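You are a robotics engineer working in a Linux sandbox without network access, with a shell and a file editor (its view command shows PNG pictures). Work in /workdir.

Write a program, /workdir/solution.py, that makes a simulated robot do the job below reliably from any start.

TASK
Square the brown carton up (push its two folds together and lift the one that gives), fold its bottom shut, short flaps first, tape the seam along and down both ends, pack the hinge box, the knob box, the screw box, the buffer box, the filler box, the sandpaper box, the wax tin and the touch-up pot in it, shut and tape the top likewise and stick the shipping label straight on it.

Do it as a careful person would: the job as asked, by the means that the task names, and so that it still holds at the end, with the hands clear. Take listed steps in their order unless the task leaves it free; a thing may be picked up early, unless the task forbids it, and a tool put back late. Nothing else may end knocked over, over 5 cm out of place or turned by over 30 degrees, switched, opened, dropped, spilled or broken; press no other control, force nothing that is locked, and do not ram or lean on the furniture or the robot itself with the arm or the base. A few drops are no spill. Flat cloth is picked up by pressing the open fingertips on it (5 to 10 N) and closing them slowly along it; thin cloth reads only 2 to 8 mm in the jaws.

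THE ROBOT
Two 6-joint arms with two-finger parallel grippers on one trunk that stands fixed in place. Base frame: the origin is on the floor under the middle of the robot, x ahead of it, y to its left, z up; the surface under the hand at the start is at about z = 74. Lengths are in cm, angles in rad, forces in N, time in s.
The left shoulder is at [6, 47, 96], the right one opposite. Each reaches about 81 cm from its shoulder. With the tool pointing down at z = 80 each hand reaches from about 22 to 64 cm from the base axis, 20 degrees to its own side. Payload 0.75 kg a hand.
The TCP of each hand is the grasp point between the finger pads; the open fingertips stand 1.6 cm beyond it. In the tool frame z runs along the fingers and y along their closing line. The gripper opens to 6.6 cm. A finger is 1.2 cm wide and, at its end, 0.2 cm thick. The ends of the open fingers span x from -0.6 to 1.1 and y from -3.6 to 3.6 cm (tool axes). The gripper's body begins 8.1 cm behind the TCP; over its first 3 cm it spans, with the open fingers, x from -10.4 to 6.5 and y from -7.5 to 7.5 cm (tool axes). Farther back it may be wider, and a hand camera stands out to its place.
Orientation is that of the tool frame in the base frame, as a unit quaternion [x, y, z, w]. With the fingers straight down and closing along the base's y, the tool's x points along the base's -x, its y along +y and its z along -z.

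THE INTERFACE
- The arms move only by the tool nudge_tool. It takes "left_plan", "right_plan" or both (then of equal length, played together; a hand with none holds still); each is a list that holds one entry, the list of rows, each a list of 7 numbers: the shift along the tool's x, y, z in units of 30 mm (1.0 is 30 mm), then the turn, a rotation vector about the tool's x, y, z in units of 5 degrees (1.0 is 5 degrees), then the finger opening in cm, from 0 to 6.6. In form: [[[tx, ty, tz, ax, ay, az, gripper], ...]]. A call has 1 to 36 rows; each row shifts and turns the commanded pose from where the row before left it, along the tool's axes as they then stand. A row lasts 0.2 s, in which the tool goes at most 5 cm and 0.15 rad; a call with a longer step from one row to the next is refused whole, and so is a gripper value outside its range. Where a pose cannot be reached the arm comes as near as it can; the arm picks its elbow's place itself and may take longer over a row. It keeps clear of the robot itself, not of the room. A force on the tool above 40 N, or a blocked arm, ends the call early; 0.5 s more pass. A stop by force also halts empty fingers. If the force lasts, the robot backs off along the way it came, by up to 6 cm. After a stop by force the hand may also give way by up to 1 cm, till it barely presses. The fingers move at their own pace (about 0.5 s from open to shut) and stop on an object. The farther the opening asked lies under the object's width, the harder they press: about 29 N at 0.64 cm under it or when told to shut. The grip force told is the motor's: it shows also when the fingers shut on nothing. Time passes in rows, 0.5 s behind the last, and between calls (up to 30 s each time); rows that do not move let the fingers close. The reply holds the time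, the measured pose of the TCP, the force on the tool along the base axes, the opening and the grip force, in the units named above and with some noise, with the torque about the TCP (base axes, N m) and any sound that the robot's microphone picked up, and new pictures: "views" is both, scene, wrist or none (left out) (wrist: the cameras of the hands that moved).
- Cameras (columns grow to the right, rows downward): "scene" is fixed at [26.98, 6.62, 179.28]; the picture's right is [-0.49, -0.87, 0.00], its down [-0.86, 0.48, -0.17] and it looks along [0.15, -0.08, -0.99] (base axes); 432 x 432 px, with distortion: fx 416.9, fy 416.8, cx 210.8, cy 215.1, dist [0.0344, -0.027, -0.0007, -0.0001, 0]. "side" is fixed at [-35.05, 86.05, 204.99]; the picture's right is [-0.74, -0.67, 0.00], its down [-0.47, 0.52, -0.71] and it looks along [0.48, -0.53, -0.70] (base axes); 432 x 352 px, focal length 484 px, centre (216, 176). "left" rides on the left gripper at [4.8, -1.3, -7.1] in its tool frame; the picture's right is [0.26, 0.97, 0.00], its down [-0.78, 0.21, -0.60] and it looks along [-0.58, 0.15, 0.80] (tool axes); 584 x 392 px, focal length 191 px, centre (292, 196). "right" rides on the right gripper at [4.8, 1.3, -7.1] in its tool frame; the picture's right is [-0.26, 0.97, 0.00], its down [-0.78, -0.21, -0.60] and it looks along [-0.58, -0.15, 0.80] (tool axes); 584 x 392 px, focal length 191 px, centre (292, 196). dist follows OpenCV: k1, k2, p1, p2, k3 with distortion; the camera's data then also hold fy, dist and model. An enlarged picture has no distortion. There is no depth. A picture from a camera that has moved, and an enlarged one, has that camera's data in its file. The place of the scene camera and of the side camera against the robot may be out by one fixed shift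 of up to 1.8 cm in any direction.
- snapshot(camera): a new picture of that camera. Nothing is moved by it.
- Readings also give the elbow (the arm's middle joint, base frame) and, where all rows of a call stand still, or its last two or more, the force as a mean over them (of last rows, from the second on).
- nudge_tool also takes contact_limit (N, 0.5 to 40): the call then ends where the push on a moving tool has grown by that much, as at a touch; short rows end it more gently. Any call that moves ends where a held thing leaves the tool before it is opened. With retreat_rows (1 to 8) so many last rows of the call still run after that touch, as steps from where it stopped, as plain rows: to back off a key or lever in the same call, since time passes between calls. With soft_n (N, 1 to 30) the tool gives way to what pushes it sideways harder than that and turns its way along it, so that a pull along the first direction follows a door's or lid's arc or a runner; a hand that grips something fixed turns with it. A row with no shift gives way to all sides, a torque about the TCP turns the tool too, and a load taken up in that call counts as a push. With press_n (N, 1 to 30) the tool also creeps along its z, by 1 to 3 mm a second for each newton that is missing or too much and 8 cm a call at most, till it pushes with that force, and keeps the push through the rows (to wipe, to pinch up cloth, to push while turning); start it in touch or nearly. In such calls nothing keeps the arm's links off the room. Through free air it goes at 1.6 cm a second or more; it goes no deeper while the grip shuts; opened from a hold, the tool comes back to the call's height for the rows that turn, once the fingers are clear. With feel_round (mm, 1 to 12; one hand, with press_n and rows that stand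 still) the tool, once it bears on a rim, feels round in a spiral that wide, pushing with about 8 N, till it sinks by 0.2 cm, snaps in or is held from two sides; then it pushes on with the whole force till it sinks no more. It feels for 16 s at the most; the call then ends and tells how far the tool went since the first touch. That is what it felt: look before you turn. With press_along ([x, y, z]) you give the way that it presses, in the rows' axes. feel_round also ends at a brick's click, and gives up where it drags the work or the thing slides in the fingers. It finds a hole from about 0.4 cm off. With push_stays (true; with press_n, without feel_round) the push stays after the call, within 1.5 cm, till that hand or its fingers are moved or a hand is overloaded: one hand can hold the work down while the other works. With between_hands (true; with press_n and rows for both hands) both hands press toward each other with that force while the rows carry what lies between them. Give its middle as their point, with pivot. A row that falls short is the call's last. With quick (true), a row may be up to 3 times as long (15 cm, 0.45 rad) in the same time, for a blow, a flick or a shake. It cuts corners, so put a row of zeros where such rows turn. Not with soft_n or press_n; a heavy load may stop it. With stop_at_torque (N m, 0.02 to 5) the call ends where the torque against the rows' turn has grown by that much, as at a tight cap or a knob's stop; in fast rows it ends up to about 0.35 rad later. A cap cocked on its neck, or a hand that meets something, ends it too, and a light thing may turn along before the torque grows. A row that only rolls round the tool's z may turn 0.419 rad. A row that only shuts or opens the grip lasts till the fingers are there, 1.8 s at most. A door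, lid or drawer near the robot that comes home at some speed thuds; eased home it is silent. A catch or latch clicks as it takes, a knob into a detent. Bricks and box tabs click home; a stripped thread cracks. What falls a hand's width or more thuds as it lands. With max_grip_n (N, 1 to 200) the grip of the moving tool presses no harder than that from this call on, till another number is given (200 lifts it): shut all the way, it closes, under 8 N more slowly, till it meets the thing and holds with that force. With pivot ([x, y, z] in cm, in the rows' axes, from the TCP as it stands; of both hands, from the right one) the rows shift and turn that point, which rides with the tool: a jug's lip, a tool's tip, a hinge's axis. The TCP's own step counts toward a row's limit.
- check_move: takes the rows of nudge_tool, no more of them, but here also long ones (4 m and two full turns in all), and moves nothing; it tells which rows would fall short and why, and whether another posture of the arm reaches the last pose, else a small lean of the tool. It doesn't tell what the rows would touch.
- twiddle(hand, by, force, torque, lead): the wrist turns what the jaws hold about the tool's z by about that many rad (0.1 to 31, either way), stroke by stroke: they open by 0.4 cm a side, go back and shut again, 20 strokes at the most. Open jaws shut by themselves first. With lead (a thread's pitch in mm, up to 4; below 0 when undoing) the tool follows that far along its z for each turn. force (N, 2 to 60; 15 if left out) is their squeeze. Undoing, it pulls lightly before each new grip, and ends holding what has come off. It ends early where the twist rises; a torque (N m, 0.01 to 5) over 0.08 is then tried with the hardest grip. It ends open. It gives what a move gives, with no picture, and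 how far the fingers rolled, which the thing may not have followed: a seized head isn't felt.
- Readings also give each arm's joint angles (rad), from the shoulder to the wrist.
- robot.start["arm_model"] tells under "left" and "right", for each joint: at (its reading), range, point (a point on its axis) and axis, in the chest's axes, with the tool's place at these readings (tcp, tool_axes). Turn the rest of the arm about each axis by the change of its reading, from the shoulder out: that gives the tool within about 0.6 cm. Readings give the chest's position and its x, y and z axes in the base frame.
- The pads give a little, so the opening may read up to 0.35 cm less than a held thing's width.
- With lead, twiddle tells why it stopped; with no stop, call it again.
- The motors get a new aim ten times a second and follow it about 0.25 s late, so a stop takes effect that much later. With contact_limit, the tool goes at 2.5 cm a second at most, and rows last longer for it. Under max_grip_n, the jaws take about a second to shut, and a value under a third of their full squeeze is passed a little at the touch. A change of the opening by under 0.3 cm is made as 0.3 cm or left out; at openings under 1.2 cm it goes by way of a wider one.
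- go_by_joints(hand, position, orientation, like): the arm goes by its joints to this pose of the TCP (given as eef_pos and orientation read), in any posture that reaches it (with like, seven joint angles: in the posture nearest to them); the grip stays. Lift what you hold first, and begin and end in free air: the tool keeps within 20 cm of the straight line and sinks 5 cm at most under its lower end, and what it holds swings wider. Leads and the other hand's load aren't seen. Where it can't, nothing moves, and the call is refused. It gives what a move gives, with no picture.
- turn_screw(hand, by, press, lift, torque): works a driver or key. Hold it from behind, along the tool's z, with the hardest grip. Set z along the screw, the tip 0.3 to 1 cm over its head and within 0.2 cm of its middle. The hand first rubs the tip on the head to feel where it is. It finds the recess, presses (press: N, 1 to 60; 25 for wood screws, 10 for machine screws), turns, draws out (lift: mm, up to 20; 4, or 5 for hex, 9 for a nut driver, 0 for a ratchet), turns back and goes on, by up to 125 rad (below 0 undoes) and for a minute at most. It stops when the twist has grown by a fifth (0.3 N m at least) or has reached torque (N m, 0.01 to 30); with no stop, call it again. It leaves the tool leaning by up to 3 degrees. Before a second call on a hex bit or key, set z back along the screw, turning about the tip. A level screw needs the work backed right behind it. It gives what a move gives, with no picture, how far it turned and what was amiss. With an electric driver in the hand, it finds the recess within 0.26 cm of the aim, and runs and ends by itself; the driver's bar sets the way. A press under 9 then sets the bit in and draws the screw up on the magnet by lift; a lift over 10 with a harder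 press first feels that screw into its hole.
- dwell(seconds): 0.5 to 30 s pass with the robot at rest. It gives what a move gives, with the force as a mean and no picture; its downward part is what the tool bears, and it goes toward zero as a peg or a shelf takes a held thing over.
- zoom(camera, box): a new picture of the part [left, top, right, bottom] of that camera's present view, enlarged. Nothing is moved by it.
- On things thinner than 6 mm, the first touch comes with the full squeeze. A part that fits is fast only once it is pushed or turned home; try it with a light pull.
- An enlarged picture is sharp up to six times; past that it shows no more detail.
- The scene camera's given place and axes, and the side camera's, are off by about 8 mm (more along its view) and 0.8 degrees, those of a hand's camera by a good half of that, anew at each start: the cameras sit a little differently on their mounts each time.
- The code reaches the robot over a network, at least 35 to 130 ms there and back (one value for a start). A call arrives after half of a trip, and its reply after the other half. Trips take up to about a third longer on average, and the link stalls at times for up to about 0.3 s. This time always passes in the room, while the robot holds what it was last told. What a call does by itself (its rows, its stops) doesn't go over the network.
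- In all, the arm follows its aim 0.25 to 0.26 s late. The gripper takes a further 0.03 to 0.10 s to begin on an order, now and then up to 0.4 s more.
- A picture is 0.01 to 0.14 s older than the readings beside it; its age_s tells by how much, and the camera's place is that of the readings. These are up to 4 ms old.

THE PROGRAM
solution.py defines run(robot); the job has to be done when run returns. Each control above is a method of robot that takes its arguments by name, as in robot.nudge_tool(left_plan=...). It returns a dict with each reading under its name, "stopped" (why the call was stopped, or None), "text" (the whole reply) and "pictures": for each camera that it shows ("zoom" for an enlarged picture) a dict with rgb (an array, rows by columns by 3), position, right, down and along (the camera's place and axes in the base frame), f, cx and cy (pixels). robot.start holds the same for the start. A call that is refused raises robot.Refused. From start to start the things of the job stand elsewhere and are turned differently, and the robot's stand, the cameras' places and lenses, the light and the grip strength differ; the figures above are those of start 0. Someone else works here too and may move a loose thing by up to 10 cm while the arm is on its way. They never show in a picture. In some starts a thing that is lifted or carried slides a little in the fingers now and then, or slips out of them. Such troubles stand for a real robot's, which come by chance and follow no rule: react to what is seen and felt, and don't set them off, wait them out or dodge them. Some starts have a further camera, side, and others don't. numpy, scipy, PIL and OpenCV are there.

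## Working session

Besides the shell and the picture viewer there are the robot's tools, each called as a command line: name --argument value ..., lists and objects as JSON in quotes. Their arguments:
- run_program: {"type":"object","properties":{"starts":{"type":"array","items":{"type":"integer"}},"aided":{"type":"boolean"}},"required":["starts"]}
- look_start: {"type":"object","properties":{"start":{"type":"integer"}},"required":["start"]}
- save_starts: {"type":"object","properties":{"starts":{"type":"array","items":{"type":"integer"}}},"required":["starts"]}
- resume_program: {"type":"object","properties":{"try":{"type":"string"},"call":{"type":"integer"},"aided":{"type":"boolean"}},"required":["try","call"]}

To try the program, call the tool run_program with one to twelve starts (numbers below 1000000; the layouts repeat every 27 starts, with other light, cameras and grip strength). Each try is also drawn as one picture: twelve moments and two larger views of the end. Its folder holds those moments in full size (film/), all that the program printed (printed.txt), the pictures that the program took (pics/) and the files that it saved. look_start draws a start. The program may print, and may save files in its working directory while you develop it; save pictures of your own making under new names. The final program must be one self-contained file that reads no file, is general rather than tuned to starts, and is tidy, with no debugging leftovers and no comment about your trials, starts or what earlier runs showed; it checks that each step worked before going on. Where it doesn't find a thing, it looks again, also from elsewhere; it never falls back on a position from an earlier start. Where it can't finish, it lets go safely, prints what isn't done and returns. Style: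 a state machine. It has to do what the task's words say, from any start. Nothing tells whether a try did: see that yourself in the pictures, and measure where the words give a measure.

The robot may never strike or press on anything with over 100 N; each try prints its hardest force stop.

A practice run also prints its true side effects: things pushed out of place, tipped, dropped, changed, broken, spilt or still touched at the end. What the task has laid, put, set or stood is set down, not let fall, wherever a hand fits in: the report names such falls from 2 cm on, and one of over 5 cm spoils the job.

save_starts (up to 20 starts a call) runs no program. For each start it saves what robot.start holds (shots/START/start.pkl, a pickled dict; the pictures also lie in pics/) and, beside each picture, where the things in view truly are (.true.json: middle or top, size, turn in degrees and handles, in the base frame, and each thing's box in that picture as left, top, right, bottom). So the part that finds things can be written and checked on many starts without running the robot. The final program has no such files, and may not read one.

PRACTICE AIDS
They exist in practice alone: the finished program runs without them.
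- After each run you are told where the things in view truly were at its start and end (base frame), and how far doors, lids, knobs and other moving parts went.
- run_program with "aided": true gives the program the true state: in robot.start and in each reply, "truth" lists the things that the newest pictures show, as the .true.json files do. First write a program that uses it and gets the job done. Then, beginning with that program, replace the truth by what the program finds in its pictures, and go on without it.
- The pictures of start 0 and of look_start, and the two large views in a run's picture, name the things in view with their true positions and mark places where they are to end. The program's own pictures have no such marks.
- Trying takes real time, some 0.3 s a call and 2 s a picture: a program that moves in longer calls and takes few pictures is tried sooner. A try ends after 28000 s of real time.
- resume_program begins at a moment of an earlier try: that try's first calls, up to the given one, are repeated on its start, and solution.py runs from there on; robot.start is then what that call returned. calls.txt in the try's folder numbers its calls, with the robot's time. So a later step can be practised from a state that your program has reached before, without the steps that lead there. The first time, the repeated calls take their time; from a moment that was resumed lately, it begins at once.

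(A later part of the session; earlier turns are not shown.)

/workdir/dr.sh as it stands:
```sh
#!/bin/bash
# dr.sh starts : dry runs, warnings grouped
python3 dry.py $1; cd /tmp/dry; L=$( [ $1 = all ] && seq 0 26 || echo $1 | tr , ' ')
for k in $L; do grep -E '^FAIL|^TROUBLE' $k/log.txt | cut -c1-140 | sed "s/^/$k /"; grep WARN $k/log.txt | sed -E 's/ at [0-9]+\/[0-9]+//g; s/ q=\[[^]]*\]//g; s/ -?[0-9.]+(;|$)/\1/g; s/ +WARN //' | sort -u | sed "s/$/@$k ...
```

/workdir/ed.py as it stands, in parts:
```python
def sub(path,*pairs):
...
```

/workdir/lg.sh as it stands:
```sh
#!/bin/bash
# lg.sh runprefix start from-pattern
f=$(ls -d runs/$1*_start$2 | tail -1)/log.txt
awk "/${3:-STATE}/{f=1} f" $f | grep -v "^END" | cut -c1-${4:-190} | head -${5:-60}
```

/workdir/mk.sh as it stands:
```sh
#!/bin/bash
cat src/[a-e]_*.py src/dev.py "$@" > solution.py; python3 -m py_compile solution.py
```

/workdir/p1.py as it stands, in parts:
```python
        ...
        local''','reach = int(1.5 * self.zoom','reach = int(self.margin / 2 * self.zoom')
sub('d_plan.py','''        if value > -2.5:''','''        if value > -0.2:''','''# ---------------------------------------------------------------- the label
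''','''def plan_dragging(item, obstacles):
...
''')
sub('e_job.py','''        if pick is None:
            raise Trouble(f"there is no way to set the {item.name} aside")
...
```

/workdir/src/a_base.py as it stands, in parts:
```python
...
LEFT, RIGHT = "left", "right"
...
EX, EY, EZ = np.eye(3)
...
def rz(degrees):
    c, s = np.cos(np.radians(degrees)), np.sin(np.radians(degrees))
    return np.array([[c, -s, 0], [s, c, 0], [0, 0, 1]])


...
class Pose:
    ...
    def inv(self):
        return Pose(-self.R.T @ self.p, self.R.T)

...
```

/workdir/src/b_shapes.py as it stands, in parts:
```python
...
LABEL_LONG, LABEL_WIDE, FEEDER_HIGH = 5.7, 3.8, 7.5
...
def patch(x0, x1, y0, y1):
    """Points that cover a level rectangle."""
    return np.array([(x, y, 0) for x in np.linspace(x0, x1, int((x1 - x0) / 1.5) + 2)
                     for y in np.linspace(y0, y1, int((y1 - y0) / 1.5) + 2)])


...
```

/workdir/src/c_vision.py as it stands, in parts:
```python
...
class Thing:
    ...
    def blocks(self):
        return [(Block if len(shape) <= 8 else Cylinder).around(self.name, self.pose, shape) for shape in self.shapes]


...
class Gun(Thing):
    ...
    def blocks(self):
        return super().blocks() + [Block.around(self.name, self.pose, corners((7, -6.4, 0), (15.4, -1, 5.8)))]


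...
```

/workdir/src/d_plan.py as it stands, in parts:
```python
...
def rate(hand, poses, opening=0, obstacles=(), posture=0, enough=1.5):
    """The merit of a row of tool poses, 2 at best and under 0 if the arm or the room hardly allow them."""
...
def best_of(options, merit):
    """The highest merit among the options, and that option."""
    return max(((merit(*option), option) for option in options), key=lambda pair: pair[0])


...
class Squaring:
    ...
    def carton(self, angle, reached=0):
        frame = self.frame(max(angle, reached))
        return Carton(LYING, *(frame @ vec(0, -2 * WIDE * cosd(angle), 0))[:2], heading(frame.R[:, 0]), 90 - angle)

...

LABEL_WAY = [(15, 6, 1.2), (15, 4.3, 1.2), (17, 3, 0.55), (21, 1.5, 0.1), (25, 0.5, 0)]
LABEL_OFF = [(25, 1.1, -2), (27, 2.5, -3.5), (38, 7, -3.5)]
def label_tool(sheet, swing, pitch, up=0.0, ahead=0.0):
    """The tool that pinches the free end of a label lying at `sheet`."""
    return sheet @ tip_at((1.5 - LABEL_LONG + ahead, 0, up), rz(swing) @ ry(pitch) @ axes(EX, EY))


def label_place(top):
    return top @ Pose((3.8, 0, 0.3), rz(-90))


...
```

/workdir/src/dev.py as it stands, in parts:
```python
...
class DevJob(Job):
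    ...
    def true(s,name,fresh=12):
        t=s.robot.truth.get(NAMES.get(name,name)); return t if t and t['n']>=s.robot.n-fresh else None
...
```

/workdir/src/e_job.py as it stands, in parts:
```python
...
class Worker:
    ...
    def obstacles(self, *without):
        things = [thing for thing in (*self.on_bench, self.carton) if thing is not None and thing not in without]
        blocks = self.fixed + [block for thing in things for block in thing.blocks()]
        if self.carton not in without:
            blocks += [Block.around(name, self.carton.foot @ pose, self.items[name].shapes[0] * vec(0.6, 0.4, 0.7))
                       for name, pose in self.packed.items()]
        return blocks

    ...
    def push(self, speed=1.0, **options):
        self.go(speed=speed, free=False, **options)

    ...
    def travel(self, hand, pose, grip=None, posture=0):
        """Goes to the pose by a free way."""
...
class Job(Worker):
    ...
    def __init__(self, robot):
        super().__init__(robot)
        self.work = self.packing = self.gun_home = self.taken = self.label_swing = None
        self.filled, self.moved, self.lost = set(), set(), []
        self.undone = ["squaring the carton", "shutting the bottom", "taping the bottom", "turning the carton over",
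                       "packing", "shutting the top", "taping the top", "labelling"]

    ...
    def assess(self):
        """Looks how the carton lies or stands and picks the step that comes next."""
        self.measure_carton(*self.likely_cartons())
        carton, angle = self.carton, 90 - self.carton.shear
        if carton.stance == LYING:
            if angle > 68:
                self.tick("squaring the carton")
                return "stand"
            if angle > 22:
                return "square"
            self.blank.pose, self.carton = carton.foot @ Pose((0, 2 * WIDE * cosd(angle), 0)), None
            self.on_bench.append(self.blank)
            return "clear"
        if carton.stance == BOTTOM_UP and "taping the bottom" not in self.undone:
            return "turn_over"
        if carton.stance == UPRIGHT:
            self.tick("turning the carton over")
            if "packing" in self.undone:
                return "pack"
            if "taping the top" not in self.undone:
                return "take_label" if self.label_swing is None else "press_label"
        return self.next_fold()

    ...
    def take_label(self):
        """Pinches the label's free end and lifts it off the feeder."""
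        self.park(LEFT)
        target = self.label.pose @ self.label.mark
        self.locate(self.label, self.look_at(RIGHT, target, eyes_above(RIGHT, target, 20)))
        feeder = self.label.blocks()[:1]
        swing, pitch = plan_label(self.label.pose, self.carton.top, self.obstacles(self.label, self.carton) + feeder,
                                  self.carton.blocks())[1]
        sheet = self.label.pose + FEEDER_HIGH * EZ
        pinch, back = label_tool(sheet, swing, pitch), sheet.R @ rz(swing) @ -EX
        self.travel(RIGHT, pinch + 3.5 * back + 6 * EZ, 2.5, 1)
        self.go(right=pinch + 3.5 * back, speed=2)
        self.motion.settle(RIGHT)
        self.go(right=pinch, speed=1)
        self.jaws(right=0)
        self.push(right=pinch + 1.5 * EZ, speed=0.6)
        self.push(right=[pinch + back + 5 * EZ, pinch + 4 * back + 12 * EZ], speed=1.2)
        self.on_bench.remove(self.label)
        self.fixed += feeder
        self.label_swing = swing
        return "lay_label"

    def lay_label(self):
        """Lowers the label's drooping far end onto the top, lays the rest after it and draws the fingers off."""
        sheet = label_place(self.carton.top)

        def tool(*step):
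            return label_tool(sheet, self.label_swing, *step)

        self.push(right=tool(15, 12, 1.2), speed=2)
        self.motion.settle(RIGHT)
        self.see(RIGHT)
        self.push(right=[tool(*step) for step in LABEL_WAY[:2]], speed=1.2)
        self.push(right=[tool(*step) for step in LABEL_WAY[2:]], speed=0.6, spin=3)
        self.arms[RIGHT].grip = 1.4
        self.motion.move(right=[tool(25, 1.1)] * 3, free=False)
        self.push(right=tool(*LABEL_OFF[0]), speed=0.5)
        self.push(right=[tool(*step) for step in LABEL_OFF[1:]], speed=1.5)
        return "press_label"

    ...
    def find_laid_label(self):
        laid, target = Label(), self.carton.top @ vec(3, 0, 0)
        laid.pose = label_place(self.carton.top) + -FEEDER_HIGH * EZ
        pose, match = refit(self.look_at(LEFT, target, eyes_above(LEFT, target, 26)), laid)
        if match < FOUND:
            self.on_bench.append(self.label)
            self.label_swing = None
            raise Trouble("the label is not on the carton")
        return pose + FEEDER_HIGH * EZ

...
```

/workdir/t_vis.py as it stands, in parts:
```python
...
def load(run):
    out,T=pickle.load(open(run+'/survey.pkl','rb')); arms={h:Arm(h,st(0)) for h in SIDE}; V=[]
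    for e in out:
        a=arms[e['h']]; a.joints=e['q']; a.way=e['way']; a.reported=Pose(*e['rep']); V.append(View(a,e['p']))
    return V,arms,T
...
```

```bash
cd /workdir; cat src/dev.py; cat tools.py; cat ed.py
```

```text
# ---- development helpers
import pickle, time, os, sys, types, traceback, copy
_mod=types.ModuleType('devmod'); sys.modules['devmod']=_mod
for _k,_v in list(globals().items()):
    if isinstance(_v,type) and _v.__module__==__name__: _v.__module__='devmod'; setattr(_mod,_k,_v)
np.set_printoptions(precision=2,suppress=True,linewidth=250)
DRY=os.environ.get('DRY')
LOG=open('log.txt','w',buffering=1)
def say(*a): print(re.sub(r'\[ +','[',re.sub(r'(?<=\S) +',' ',' '.join(map(str,a)))),file=LOG)
NAMES={'flat carton':'brown carton','tape gun':'red tape gun'}
class Rec:
    def __init__(s,robot):
        s.r=robot; s.start=robot.start; s.Refused=robot.Refused; s.n=0; s.truth={}; s.see(robot.start); s.clock=0
    def see(s,r):
        s.clock=r.get('clock',getattr(s,'clock',0))
        for t in r.get('truth') or []: s.truth[t['name']]=dict(t,n=s.n)
    def __getattr__(s,name):
        if name.startswith('__'): raise AttributeError
        f=getattr(s.r,name)
        def g(**k):
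            r=f(**k); s.n+=1; s.see(r); return r
        return g
def logged(name,show):
    f=globals()[name]
    def g(*a,**k):
        t=time.time(); r=f(*a,**k); say('  PLAN',name,show(r,*a),'%.1fs'%(time.time()-t)); return r
    globals()[name]=g
logged('plan_squaring',lambda r,*a:'%.2f slide %s shift %s x %s stop %s fork %s'%(r[0],(a[0].inv()@r[1].blank).p[:2],r[1].shift,r[1].x,r[1].stop_style,r[1].lead_style))
logged('plan_standing',lambda r,*a:'%.2f lift %s early %s yaw %s swing %.0f'%(r[0],r[1].lift,r[1].early,r[1].goal.values[2],np.degrees(np.arcsin(-r[1].pinch.R[1,2]))))
logged('plan_gun_grip',lambda r,*a:'off %.0f'%r.gap(GUN_GRIP)[1])
logged('plan_label',lambda r,*a:'%.2f %s'%r)
logged('plan_packing',lambda r,i,pk,f,pl,o:'%s %.2f %s %s at %s best pick %.2f'%(i.name,r[0],r[1] and tuple(r[1]),r[2],np.round(pl,1),pk[0][0] if pk else -9))
logged('pick_options',lambda r,i,*a:'%s %s %d'%(i.name,i.pose.p[:2].round(),len(r)))
logged('plan_setting_aside',lambda r,i,*a:'%s %.2f %s %s -> %s'%(i.name,r[0],r[1] and tuple(r[1]),i.pose.p[:2].round(),r[2] and r[2].p[:2]))
logged('plan_dragging',lambda r,i,*a:'%s %.2f %s %s'%(i.name,r[0],r[1],r[2][2].p))
_route=route
def route(arm,goal,obstacles):
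    t=time.time(); p=_route(arm,goal,obstacles)
    c=[clearance(arm_points(arm.hand,q,arm.grip,arm.load),obstacles) for q in p]; k=int(np.argmin(c))
    if c[k]<.7 or time.time()-t>2:
        P=arm_points(arm.hand,p[k],arm.grip,arm.load); say('  ROUTE',arm.hand,'room %.1f at %d/%d'%(c[k],k,len(p)),min(obstacles,key=lambda o:o.distance(P).min()).name,'%.1fs'%(time.time()-t))
    return p
class DevMotion(Motion):
    job=None
    def trace(s,paths,**o):
        w=[]
        for h,p in paths.items():
            p=np.array(p); sl=[slack(q) for q in p]; k=int(np.argmin(sl))
            if sl[k]<2 or p[:,2].max()>164: w.append('%s slack %.0f at %d/%d q=%s'%(h,sl[k],k,len(p),np.round(p[k])))
            if np.abs(p[:,4]).min()<8 and sys._getframe(1).f_code.co_name=='move': w.append('%s singular %.0f'%(h,np.abs(p[:,4]).min()))
        if DRY and sys._getframe(1).f_code.co_name=='move':
            n=len(p); low={}; j=s.job; W=j.obstacles(j.carton,j.blank)+[BENCH_TOP] if j.state not in('pack','take_label') else j.obstacles()
            for k in range(0,n):
                pts={h:arm_points(h,paths[h][k] if h in paths else a.q,a.grip,a.load if j.state=='tape' else None) for h,a in s.arms.items()}
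                for h in paths:
                    for B in W:
                        d=clearance(pts[h],[B])
                        if d<low.get((h,B.name),(-1.05 if B.name=='bench' and j.state in('square','open_up','clear') else .3,))[0]: low[h,B.name]=(d,k)
                if np.linalg.norm(pts[LEFT].mean(0)-pts[RIGHT].mean(0))<35:
                    d=cKDTree(pts[LEFT]).query(pts[RIGHT],distance_upper_bound=3)[0].min()
                    if d<low.get(('hands',''),(1.2,))[0]: low['hands','']=(d,k)
            w+=['%s/%s %.1f at %d/%d'%(*key,*v,n) for key,v in low.items()]
        if w: say('  WARN',where(),'; '.join(w))
        return super().trace(paths,**o)
    def play(s,commands,**o):
        if DRY:
            for h in commands:
                a=s.arms[h]; a.joints=a.aim.copy(); a.command=commands[h][-1]; a.reported=forward(h,a.joints); a.opening=a.grip
            s.robot.n+=1; s.robot.clock+=.2*len(commands[h])+.6; s.heard.update(['snap']); return
        r=super().play(commands,**o); t=''
        for h in commands:
            a=s.arms[h]; t+=' %s %s e%s F%s g%.1f'%(h[0],np.round(a.tip,1),np.round(a.pose.p-a.goal.p,1),np.round(a.force).astype(int),a.opening)
        extra=[l for l in s.reply['text'].split('\n') if not re.match(r'(left|right)_(eef_pos|orientation|force|wrist_torque|opening|gripper_force|joint angles|elbow|mean force):|chest|clock|stops so|(left|right) joints allow',l)]
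        say(s.robot.n,'%.0f'%s.reply['clock'],where(),t,*extra)
        if any('heard' in l and not re.fullmatch(r'heard: (rip|snap)',l) for l in extra) or r: say('  NOTE',s.robot.n,where(),*extra)
        return r
def where():
    f=sys._getframe(1); skip=('play','trace','move','go','push','travel','where','swing','jaws','roll','lead','press','_press','carry','look_at','view_carton')
    while f.f_code.co_name in skip: f=f.f_back
    return '%s:%d'%(f.f_code.co_name,f.f_lineno)
class DevJob(Job):
    state=''
    def __init__(s,robot):
        super().__init__(Rec(robot)); s.motion=DevMotion(s.robot); s.arms=s.motion.arms; s.motion.job=s
    def true(s,name,fresh=12):
        t=s.robot.truth.get(NAMES.get(name,name)); return t if t and t['n']>=s.robot.n-fresh else None
    def err(s,thing):
        t=s.true(thing.name,30)
        if not t or thing.pose is None: return '?'
        yaw=t['yaw']+90*(thing.name in('flat carton','shipping label'))
        return '%s %.0f'%(np.round(thing.pose.p[:2]-t['centre'][:2],1),wrap(thing.yaw-yaw,90 if 'knob' in thing.name else 180)*(not getattr(thing,'round',0)))
    def carton_truth(s,c):
        t=s.true('brown carton')
        if not t: return '?'
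        T={k[13:]:v['now'] for k,v in s.robot.truth.items() if 'now' in v and v['n']>=s.robot.n-12}
        w=[f(T[k]) for k,f in(('right wall',float),('left wall',float),('back wall',lambda v:180-v)) if k in T]
        front=c.panels()[2]; mid=(front[0]+front[1])/2; mid=mid-c.top.R[:,2]*HIGH
        if c.stance==UPRIGHT: mid=c.top@vec(WIDE,0,-HIGH)
        m='top' if c.stance==UPRIGHT else 'bottom'; order=('back','front') if c.stance==UPRIGHT else ('front','back')
        return 'err %s yaw %.0f tilt %s wall %s/%.0f flaps %s / %s'%(np.round(mid-t['centre'],1),wrap(c.values[2]-t['yaw']-90,180),t['tilt'],w[:1],90-c.shear,[T.get('%s %s flap'%(k,m)) for k in('right','left',*order)],np.round(c.flaps))
    def keep(s,tag,views,*more):
        with open('views.pkl','ab') as f:
            out=[]
            for v in views:
                u=copy.copy(v); u.colours=None; u.arm=copy.copy(v.arm); u.rgb=cv2.imencode('.png',v.rgb)[1]; out.append(u)
            pickle.dump((tag,s.robot.n,out,more,s.robot.truth),f)
    def save(s):
        d={k:v for k,v in vars(s).items() if k not in('robot','motion')}
        if s.clutter is not None:
            if not os.path.exists('clutter.pkl'): pickle.dump(s.clutter,open('clutter.pkl','wb'))
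            d.pop('clutter'); d['fixed']=[b for b in s.fixed if b is not s.clutter]
        with open('state.pkl','ab') as f: pickle.dump((s.robot.n,d),f)
    def restore(s,run,n):
        f=open('/workdir/runs/%s/state.pkl'%run,'rb')
        while 1:
            k,d=pickle.load(f)
            if k==n: break
        vars(s).update(d); s.motion.arms=s.arms; s.robot.n=n; s.clutter=pickle.load(open('/workdir/runs/%s/clutter.pkl'%run,'rb'))
        s.fixed.append(s.clutter)
        if 'clock' in s.robot.start: s.motion.take(s.robot.start)
    def search(s,thing,views,near=None):
        before=thing.pose; r=super().search(thing,views,near)
        if before is not None: say('  SEARCH',thing.name,r,before.p[:2],'->',thing.pose.p[:2],s.err(thing))
        return r
    def follow(s,thing,views):
        before=thing.pose; m=refit(views,thing)[1]; r=super().follow(thing,views)
        say('  SEE',thing.name,r,'m%.2f'%m,'moved %.1f'%thing.pose.gap(before)[0],'err',s.err(thing))
        if len(views)<9 or thing is s.blank: s.keep('follow',views,thing)
        return r
    def check_stowed(s,item,hand):
        super().check_stowed(item,hand); t=s.true(item.name)
        say('  STOWED',item.name,s.packed[item.name].p,'true',t and (np.round(s.carton.foot.inv()@t['centre'],1),wrap(t['yaw']-s.carton.values[2]-90,180).round(),t['tilt']))
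    def squeeze(s):
        F=super().squeeze(); L,R=s.arms.values(); say('  SQUEEZE %.0f %.2f'%(F,np.linalg.norm(L.tip-R.tip)-np.linalg.norm(L.goal.ahead(TIP).p-R.goal.ahead(TIP).p))); return F
JOB=[None]
_fit_carton=fit_carton
def fit_carton(views,guesses,loose=(12,12,12,12)):
    j=JOB[0]; t=time.time(); c,m=_fit_carton(views,guesses,loose); say('  CARTON',j.state,c.stance,len(views),'m%.2f'%m,np.round(c.values[:3],1),j.carton_truth(c),'%.1fs'%(time.time()-t))
    j.keep('carton',views,guesses,loose,c); return c,m
_fit_hanging_gun=fit_hanging_gun
def fit_hanging_gun(views,gun,tool,hanging):
    j=JOB[0]; h,m=_fit_hanging_gun(views,gun,tool,hanging); t=j.true('tape gun'); G=tool@h.inv(); N=tool@hanging.inv(); e=''
    if t:
        d=unit(np.array(t['centre'])-t['handles'][0]); z=unit(G.R[:,2]-d*(d@G.R[:,2])); T=Pose(t['centre'],axes(z,turn(z,-10.36)@d)); C=j.carton.top.R
        e='roller err %s nominal err %s'%((G@ROLLER-T@ROLLER)@C,(N@ROLLER-T@ROLLER)@C)
    say('  GUN m%.2f'%m,len(views),h.p-hanging.p,'%.1f'%h.gap(hanging)[1],e); j.keep('gun',views,gun,tool,h); return h,m
_press=Taping.press
def press(s,stretch,cm,depth):
    r=_press(s,stretch,cm,depth); j=s.worker; o=''
    if DRY: s.heard['rip']+=cm%2==0; return cm%2==0
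    if j.robot.truth and TRUE_ROLLER:
        j.robot.snapshot(camera='right'); t=j.true('tape gun',0); c=j.true('brown carton',400)
        if t and c:
            G=j.arms[RIGHT].pose@s.hanging.inv(); d=unit(np.array(t['centre'])-t['handles'][0]); z=unit(G.R[:,2]-d*(d@G.R[:,2])); T=Pose(t['centre'],axes(z,turn(z,-10.36)@d))
            yaw=j.carton.values[2]; yaw+=wrap(c['yaw']+90-yaw,180); C=Pose(c['centre'],rz(yaw))@Pose((-WIDE if j.carton.stance==UPRIGHT else WIDE,0,HIGH)); o=C.inv()@(T@ROLLER)
    say('  TAPE',s.point[1:],'aside %.1f d%.1f'%(s.aside,depth),'trim',s.trim,'RIP %d'%s.heard['rip'] if r else '-','true',o); return r
Taping.press=press
TRUE_ROLLER=False
class DryJob(DevJob):
    def survey(s):
        import json,glob
        T={t['name']:t for f in glob.glob('/workdir/shots/%s/pics/*.true.json'%DRY) for t in json.load(open(f))['things']}
        T.update(pickle.load(open('/workdir/extra.pkl','rb')).get(int(DRY),{}))
        c=T['brown carton']; s.blank.pose=K=on_table(*c['centre'][:2],wrap(c['yaw']+90,180))
        g=T.get('red tape gun'); s.gun.pose=on_table(*g['centre'][:2],g['yaw']) if g else on_table(max(K.p[0],40)+5,K.p[1]-41+min(0,5-heading(K.R[:,0]))*.2,10)
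        l=T['shipping label']; s.label.pose=on_table(*l['centre'][:2],l['yaw']+90)
        for n,i in s.items.items(): i.pose=on_table(*T[n]['centre'][:2],T[n]['yaw'])
        r=([t['centre'] for n,t in T.items() if n=='end rail']+[(0,min((32.5,37.5,42.5),key=lambda y:abs(y-46-K.p[1])))])[0]; dx=5*(int(DRY) in(6,15)); y=r[1]
        C=s.clutter=Clutter.__new__(Clutter); cells=np.moveaxis(np.indices(C.CELLS),0,-1)+C.low
        front=max(69+dx,max(i.pose.p[0] for i in s.items.values() if abs(i.pose.p[1]-y+35)<24)+3.3)
        B=[Block('',Pose((45.5+dx,y,74)),(10,4.5,4)),Block('',Pose((30.5+dx,y+4,74)),(2.2,7.5,3)),Block('',Pose((front+15,y-38,74)),(15,20,40)),Block('',Pose((45+dx,y+25,74)),(9,14,4))]+[Block('',Pose((x+dx,y,74)),(1.5,2.8,21)) for x in(39,45.5,52)]
        solid=np.min([b.distance(cells) for b in B],axis=0)<0
        C.field=np.float32(ndimage.distance_transform_edt(~solid)-ndimage.distance_transform_edt(solid))-.5
        C.inland=ndimage.distance_transform_edt((cells[:,:,0,0]>22+dx)&(cells[:,:,0,1]>y-97))
        s.choose_workplace(); s.fixed.append(C)
        for h,a in s.arms.items(): a.joints=postures(h,SURVEY[-1][h==RIGHT])[0][0]; a.aim=a.joints.copy()
        return 'clear'
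    def see(s,*hands): return [None]
    def locate(s,thing,views=()): pass
    def holds(s,*a): return True
    def squeeze(s): return 22
    def gives(s,plan,h):
        a=np.r_[0:31:5]; s.push(left=list(map(plan.stop,a)),right=list(map(plan.lead,a))); return True
    def check_stowed(s,*a): pass
    def save(s): pass
if DRY:
    def fit_carton(views,guesses,loose=None):
        if len(views)<2: say('  WARN',JOB[0].state,'views',len(views))
        return guesses[0],1
    def fit_hanging_gun(views,gun,tool,hanging):
        if len(views)<2: say('  WARN gun views',len(views))
        return hanging,1
    def refit(views,thing): return thing.pose,1
RESUME={}
STOP_AT=os.environ.get("STOP")
def run(robot):
    job=JOB[0]=(DryJob if DRY else DevJob)(robot); job.state='survey'
    k=int(re.search(r'start(\d+)',os.getcwd()).group(1)) if not DRY else 0
    if k in RESUME and not DRY: job.restore(*RESUME[k])
    visits=Counter()
    try:
        while job.state not in('done',STOP_AT):
            visits[job.state]+=1
            if visits[job.state]>min(MOST_VISITS.get(job.state,6),PATIENCE if job.state=='recover' else 99):
                job.state='done' if job.state=='give_up' else 'give_up'; continue
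            job.save(); say('STATE',job.state,job.robot.n,'t %.0f'%job.robot.clock)
            try: job.state=getattr(job,job.state)()
            except (Trouble,robot.Refused) as e:
                say('TROUBLE',job.state,job.robot.n,e,[f.lineno for f in traceback.extract_tb(e.__traceback__)[1:3]])
                if DRY: raise
                job.robot.snapshot(camera='scene'); job.state=job.state if job.state=='give_up' else 'recover'
    except Exception as e:
        say('FAIL',job.state,job.robot.n,repr(e),'' if isinstance(e,Trouble) else traceback.format_exc())
    if not DRY: job.robot.snapshot(camera='scene')
    say('END',job.state,job.robot.n,'t %.0f'%job.robot.clock,job.undone)
PATIENCE=5
import pickle, json, numpy as np, cv2
from PIL import Image
def st(i): return pickle.load(open(f'shots/{i}/start.pkl','rb'))
def truth(i):
    import glob
    out={}
    for f in sorted(glob.glob(f'shots/{i}/pics/*.true.json')):
        for t in json.load(open(f))['things']: out.setdefault(t['name'],t)
    return out
def save(name,img,s=1):
    if s!=1: img=cv2.resize(img,None,fx=s,fy=s,interpolation=cv2.INTER_CUBIC)
    Image.fromarray(img).save('v/'+name+'.png')
def mont(ims,cols):
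    h=max(i.shape[0] for i in ims); w=max(i.shape[1] for i in ims)
    rows=(len(ims)+cols-1)//cols
    M=np.zeros((h*rows,w*cols,3),np.uint8)
    for k,i in enumerate(ims): M[k//cols*h:k//cols*h+i.shape[0],k%cols*w:k%cols*w+i.shape[1]]=i
    return M
import glob, sys, os
def lastrun():
    return sorted(glob.glob('runs/*'))[-1]
def pic(path):
    d=json.load(open(path[:-4]+'.json')); d={k:(np.array(v) if isinstance(v,list) else v) for k,v in d.items()}
    d['rgb']=np.array(Image.open(path).convert('RGB')); return d
def pics(run,pat='*'): return sorted(glob.glob(f'{run}/pics/{pat}.png'))
def show(paths,cols=3,s=1,name='a'):
    ims=[]
    for p in paths:
        im=np.array(Image.open(p).convert('RGB'))
        if s!=1: im=cv2.resize(im,None,fx=s,fy=s,interpolation=cv2.INTER_AREA if s<1 else cv2.INTER_CUBIC)
        cv2.putText(im,os.path.basename(p)[:-4],(3,14),0,0.5,(255,255,0),1); ims.append(im)
    save(name,mont(ims,cols))
def sub(path,*pairs):
    s=open('/workdir/src/'+path).read()
    for a,b in zip(pairs[::2],pairs[1::2]):
        if isinstance(a,tuple):
            assert s.count(a[0])==1,(a[0],s.count(a[0])); i=s.index(a[0]); j=s.index(a[1],i+1) if a[1] else len(s); s=s[:i]+b+s[j:]
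        else:
            assert s.count(a)==1,(a,s.count(a)); s=s.replace(a,b)
    open('/workdir/src/'+path,'w').write(s)
```

```bash
cd /workdir; ls runs | tail -30 | tr '\n' ' '; ./lg.sh 077 35 "STATE take_label" 230 40; grep -il label runs/0[5-8]*/log.txt | head -20
```

```text
072_start20 072_start25 072_start8 073_start29 073_start34 073_start36 073_start37 074_start29 074_start35 074_start47 075_start29 076_start29 077_start29 077_start35 077_start47 078_start29 078_start31 078_start44 078_start47 079_start31 080_start31 081_start31 082_start31 083_start31 084_start0 085_start0 086_start29 086_start31 086_start44 086_start47 STATE take_label 416 t 926
417 930 park:1522 l [27.7 32.8 110.2] e[-0.3 -0.2 0.2] F[0 0 -3] g6.6
418 934 take_label:2088 r [60.7 -31.2 90. ] e[0. 0.4 -0.3] F[-7 -2 0] g6.6
  SEE shipping label True m0.99 moved 0.2 err [-0.1 -1. ] -0
  PLAN plan_label 1.80 (10, 15) 0.1s
420 941 take_label:2094 r [58.3 -26.9 87.4] e[-0.1 0.5 -0.1] F[2 1 3] g2.5
421 942 take_label:2095 r [58.5 -26.7 81.6] e[0.1 0.6 0.1] F[-4 -2 5] g2.5
422 943 settle:382 r [58.3 -27.4 81.2] e[-0.1 -0.1 -0.3] F[2 1 2] g2.5
423 944 settle:382 r [58.3 -27.5 81.1] e[-0.1 -0.1 -0.4] F[1 1 -1] g2.5
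424 945 settle:382 r [58.2 -27.6 81. ] e[-0.2 -0.2 -0.4] F[0 0 0] g2.5
425 947 take_label:2097 r [61.9 -26.6 81.9] e[0. 0.4 0.4] F[-5 -3 4] g2.5
426 948 take_label:2098 r [62. -26.6 81.8] e[0.1 0.4 0.3] F[-7 -2 5] g0.0
427 950 take_label:2099 r [61.9 -26.9 83.1] e[-0. 0.1 0.1] F[5 4 -6] g0.0
428 952 take_label:2100 r [57.9 -27.3 93.4] e[-0. 0.1 -0.1] F[6 2 -4] g0.0
STATE lay_label 428 t 952
429 956 lay_label:2111 r [35.9 -2.8 96.9] e[0. -0.1 0.3] F[-2 -10 1] g0.0
430 957 settle:382 r [35.9 -2.6 96.7] e[-0. 0.1 0.2] F[0 -5 0] g0.0
431 958 settle:382 r [35.9 -2.6 96.2] e[0. 0. -0.3] F[3 12 -1] g0.0
432 960 settle:382 r [35.7 -2.7 96.4] e[-0.1 -0.1 -0.1] F[2 4 -3] g0.0
434 962 lay_label:2114 r [35.8 -2.5 88.8] e[-0.1 0.1 0. ] F[-2 -8 1] g0.0
435 964 lay_label:2115 r [35.1 -1.8 85.3] e[0.2 0.2 0.3] F[1 11 -3] g0.0
436 966 lay_label:2117 r [35. -2.1 85.7] e[0.1 -0.1 0. ] F[2 8 -4] g1.4
437 967 lay_label:2118 r [33.4 -0.7 85.9] e[0.2 0. 0.3] F[-2 -12 2] g1.4
  WARN lay_label:2119 right slack -2 at 8/9 q=[85. 59. 37. 118. -107. 15.]
438 969 lay_label:2119 r [28.9 2.3 93.1] e[0. 0. 0.] F[0 6 -3] g1.4 right hand out of reach, approached as far as the arm can: row 8 (row 8: joint 5 at its end (1 is at the shoulder); short by 0.8 cm and 0.017 rad)
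  NOTE 438 lay_label:2119 right hand out of reach, approached as far as the arm can: row 8 (row 8: joint 5 at its end (1 is at the shoulder); short by 0.8 cm and 0.017 rad)
FAIL lay_label 438 Trouble('right hand out of reach, approached as far as the arm can: row 8 (row 8: joint 5 at its end (1 is at the shoulder); short by 0.8 cm and 0.017 rad)') 1504
runs/069_start2/log.txt
runs/070_start2/log.txt
runs/071_start2/log.txt
runs/073_start29/log.txt
runs/073_start34/log.txt
runs/073_start36/log.txt
runs/073_start37/log.txt
runs/074_start29/log.txt
runs/074_start35/log.txt
runs/074_start47/log.txt
runs/077_start29/log.txt
runs/077_start35/log.txt
runs/077_start47/log.txt
runs/078_start29/log.txt
runs/078_start31/log.txt
runs/078_start44/log.txt
runs/078_start47/log.txt
runs/086_start29/log.txt
runs/086_start31/log.txt
runs/086_start44/log.txt
```

```bash
cd /workdir; python3 - <<'E'
import json,glob
for k in range(27):
    T={t['name']:t for f in glob.glob('shots/%d/pics/*.true.json'%k) for t in json.load(open(f))['things']}
    l=T['shipping label']; print(k,l['centre'],l['yaw'],end=' | ')
print(T['shipping label']); print([n for n in T])
E
grep -n "class Label" -A32 src/c_vision.py
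```

```text
0 [65.5, -38.0, 81.5] -90.0 | 1 [65.5, -28.0, 81.5] -90.0 | 2 [65.5, -28.0, 81.5] -90.0 | 3 [68.3, -30.4, 81.5] -102.0 | 4 [70.9, -40.3, 81.5] -99.0 | 5 [68.1, -35.9, 81.5] -102.0 | 6 [70.5, -23.0, 81.5] -90.0 | 7 [72.3, -22.3, 81.5] -75.0 | 8 [66.2, -26.3, 81.5] -94.0 | 9 [70.3, -30.8, 81.5] -91.0 | 10 [65.5, -33.0, 81.5] -90.0 | 11 [63.1, -15.3, 81.5] -116.0 | 12 [68.3, -25.3, 81.5] -109.0 | 13 [65.5, -38.0, 81.5] -90.0 | 14 [65.5, -38.0, 81.5] -90.0 | 15 [70.5, -23.0, 81.5] -90.0 | 16 [65.5, -18.0, 81.5] -90.0 | 17 [75.3, -38.0, 81.5] -70.0 | 18 [62.7, -37.4, 81.5] -79.0 | 19 [72.4, -24.8, 81.5] -103.0 | 20 [72.2, -26.4, 81.5] -120.0 | 21 [65.5, -33.0, 81.5] -90.0 | 22 [61.6, -26.7, 81.5] -89.0 | 23 [66.2, -25.7, 81.5] -92.0 | 24 [63.0, -21.1, 81.5] -108.0 | 25 [65.8, -18.0, 81.5] -84.0 | 26 [65.5, -18.0, 81.5] -90.0 | {'name': 'shipping label', 'centre': [65.5, -18.0, 81.5], 'size': [7.6, 11.4, 0.0], 'yaw': -90.0, 'tilt': 0, 'foot_top_z': [81.4, 81.6]}
['brown carton', 'hinge box', 'brown carton inside', 'knob box', 'screw box', 'buffer box', 'filler box', 'sandpaper box', 'wax tin', 'touch-up pot', 'shipping label', 'brown carton back bottom flap', 'brown carton back wall', 'brown carton front bottom flap', 'end rail', 'brown carton left bottom flap']
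376:class Label(Thing):
377-    """The label on its feeder; x runs from its free end into the feeder."""
378-
379-    def __init__(self):
380-        sheet = corners((-LABEL_LONG, -LABEL_WIDE, FEEDER_HIGH), (LABEL_LONG, LABEL_WIDE, FEEDER_HIGH))[::2]
381-        super().__init__("shipping label", look_of([WHITE], [GREY]), [sheet], EZ * FEEDER_HIGH, 8, range(-60, 90, 30))
382-
383-    def blocks(self):
384-        return [Block.around("label feeder", self.pose, corners((-3.3, -6, 0), (8.5, 6, FEEDER_HIGH))), *super().blocks()]
385-
386-
387-CARTON_LOOK = look_of([CARD], maybe=[ORANGE, YELLOW])
388-FOLD_A, HINGE_B, FOLD_C, BLANK = 12.0, -12.0, -29.1, HIGH + FLAP
389-
390-
391-class Blank(Thing):
392-    """The flat carton; its frame lies under the middle of the lower long wall, with y toward that wall's fold."""
393-
394-    def __init__(self):
395-        sheet = np.array([(x, y, z) for x in (-BLANK, BLANK) for y, z in ((FOLD_A, 0.1), (FOLD_A, 0.7), (HINGE_B, 0.1), (FOLD_C, 1.1))])
396-        super().__init__("flat carton", CARTON_LOOK, [sheet], (0, (FOLD_A + FOLD_C) / 2, 0.8), 24, range(-60, 61, 30), (2, 2, 5))
397-
398-
399-class Clutter:
400-    """The rest of what stands on the bench: all room through which no view has shown the bare bench."""
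401-
402-    CELLS = (80, 140, 32)
403-    name, low, high = "clutter", vec(10, -75, TABLE + 0.5), vec(90, 65, TABLE + 32)
404-
405-    def __init__(self, views, things):
406-        cells = np.moveaxis(np.indices(self.CELLS), 0, -1) + self.low
407-        bare = np.zeros(self.CELLS, int)
408-        for view in views:
```

```bash
cd /workdir; python3 - <<'E'
from ed import sub
sub('d_plan.py',('def label_place(top):',None),'''def label_place(top, facing):
    return top @ Pose((3.8, 0, 0.3), rz(90 * facing))


def plan_label(label, top, obstacles, carton):
    """The merit, the swing and pitch at which the right hand takes the label, and the way it faces on the carton."""
    sheet = label + FEEDER_HIGH * EZ

    def merit(swing, pitch, facing):
        pinch = label_tool(sheet, swing, pitch)
        back = sheet.R @ rz(swing) @ -EX
        laying = [label_tool(label_place(top, facing), swing, *step) for step in (LABEL_OVER, *LABEL_WAY[::4], *LABEL_OFF)]
        return min(rate(RIGHT, [pinch + 3.5 * back, pinch, pinch + 4 * back + 11 * EZ], 2.5, obstacles + carton, 1, 1.0),
                   rate(RIGHT, laying, 0, obstacles, 1)) - abs(swing) / 80 - abs(pitch - 15) / 50

    return best_of(product(range(-50, 71, 10), (15, 21, 27), (-1, 1)), merit)
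''',
'LABEL_WAY = [','LABEL_OVER = (15, 12, 1.2)\nLABEL_WAY = [')
sub('e_job.py',
'swing, pitch = plan_label(self.label.pose, self.carton.top, self.obstacles(self.label, self.carton) + feeder,\n                                  self.carton.blocks())[1]',
'swing, pitch, facing = plan_label(self.label.pose, self.carton.top, self.obstacles(self.label, self.carton) + feeder,\n                                          self.carton.blocks())[1]',
'self.label_swing = swing\n','self.label_style = swing, facing\n',
'''        sheet = label_place(self.carton.top)

        def tool(*step):
            return label_tool(sheet, self.label_swing, *step)

        self.push(right=tool(15, 12, 1.2), speed=2)
''','''        swing, facing = self.label_style

        def tool(*step):
            return label_tool(label_place(self.carton.top, facing), swing, *step)

        self.arms[RIGHT].load = label_tool(Pose(), swing, 0).inv() @ patch(-LABEL_LONG, LABEL_LONG, -LABEL_WIDE, LABEL_WIDE)
        self.travel(RIGHT, tool(*LABEL_OVER), posture=1)
        self.arms[RIGHT].load = None
''',
'self.taken = self.label_swing = None','self.taken = self.label_style = None',
'if self.label_swing is None else','if self.label_style is None else',
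'label_place(self.carton.top) + -FEEDER','label_place(self.carton.top, 1) + -FEEDER',
'            self.label_swing = None\n','            self.label_style = None\n')
E
./mk.sh; time ./dr.sh all | grep -v stow:; grep -h plan_label /tmp/dry/*/log.txt | awk '{printf "%s %s %s %s | ",$3,$4,$5,$6}'
```

```text
drag:1814 left/buffer box: 7
drag:1814 left/filler box: 26
drag:1814 left/screw box: 15
fetch_gun:2035 right/tape gun: 8 11 16 25 26
pick:1832 left/sandpaper box: 8
stand:1974 left/robot's stand: 2 3 4 5 8 9 12 17 18 19 22 23 24 25
take_label:2215 right/shipping label: 0 1 2 3 4 5 7 8 9 10 11 13 14 17 18 21 22 23 24
turn_over:2121 right slack: 6 15
turn_over:2121 right/tape gun: 16 26
turn_over:2124 right/tape gun: 16 26
1.88 (10, 15, -1) | 1.88 (10, 15, -1) | 1.88 (10, 15, -1) | 0.76 (70, 15, -1) | 1.64 (10, 27, -1) | 1.88 (10, 15, -1) | 1.88 (10, 15, -1) | 1.75 (10, 21, -1) | 1.24 (20, 21, -1) | 1.49 (-20, 15, 1) | 1.88 (10, 15, -1) | 1.75 (10, 21, -1) | 1.88 (10, 15, -1) | 1.75 (10, 21, -1) | 1.88 (10, 15, -1) | 1.88 (10, 15, -1) | 1.88 (10, 15, -1) | 1.18 (50, 15, -1) | 1.56 (10, 27, -1) | 1.24 (20, 21, -1) | 1.88 (10, 15, -1) | 1.88 (10, 15, -1) | 1.88 (10, 15, -1) | 1.75 (10, 21, -1) | 1.88 (10, 15, -1) | 1.88 (10, 15, -1) | 1.88 (10, 15, -1) | 
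real	5m8.046s
user	10m9.070s
sys	0m1.651s
```

```bash
cd /workdir; sed -i 's/^TRUE_ROLLER=False/TRUE_ROLLER=True/' src/dev.py; ./mk.sh
```

```text
(no output)
```

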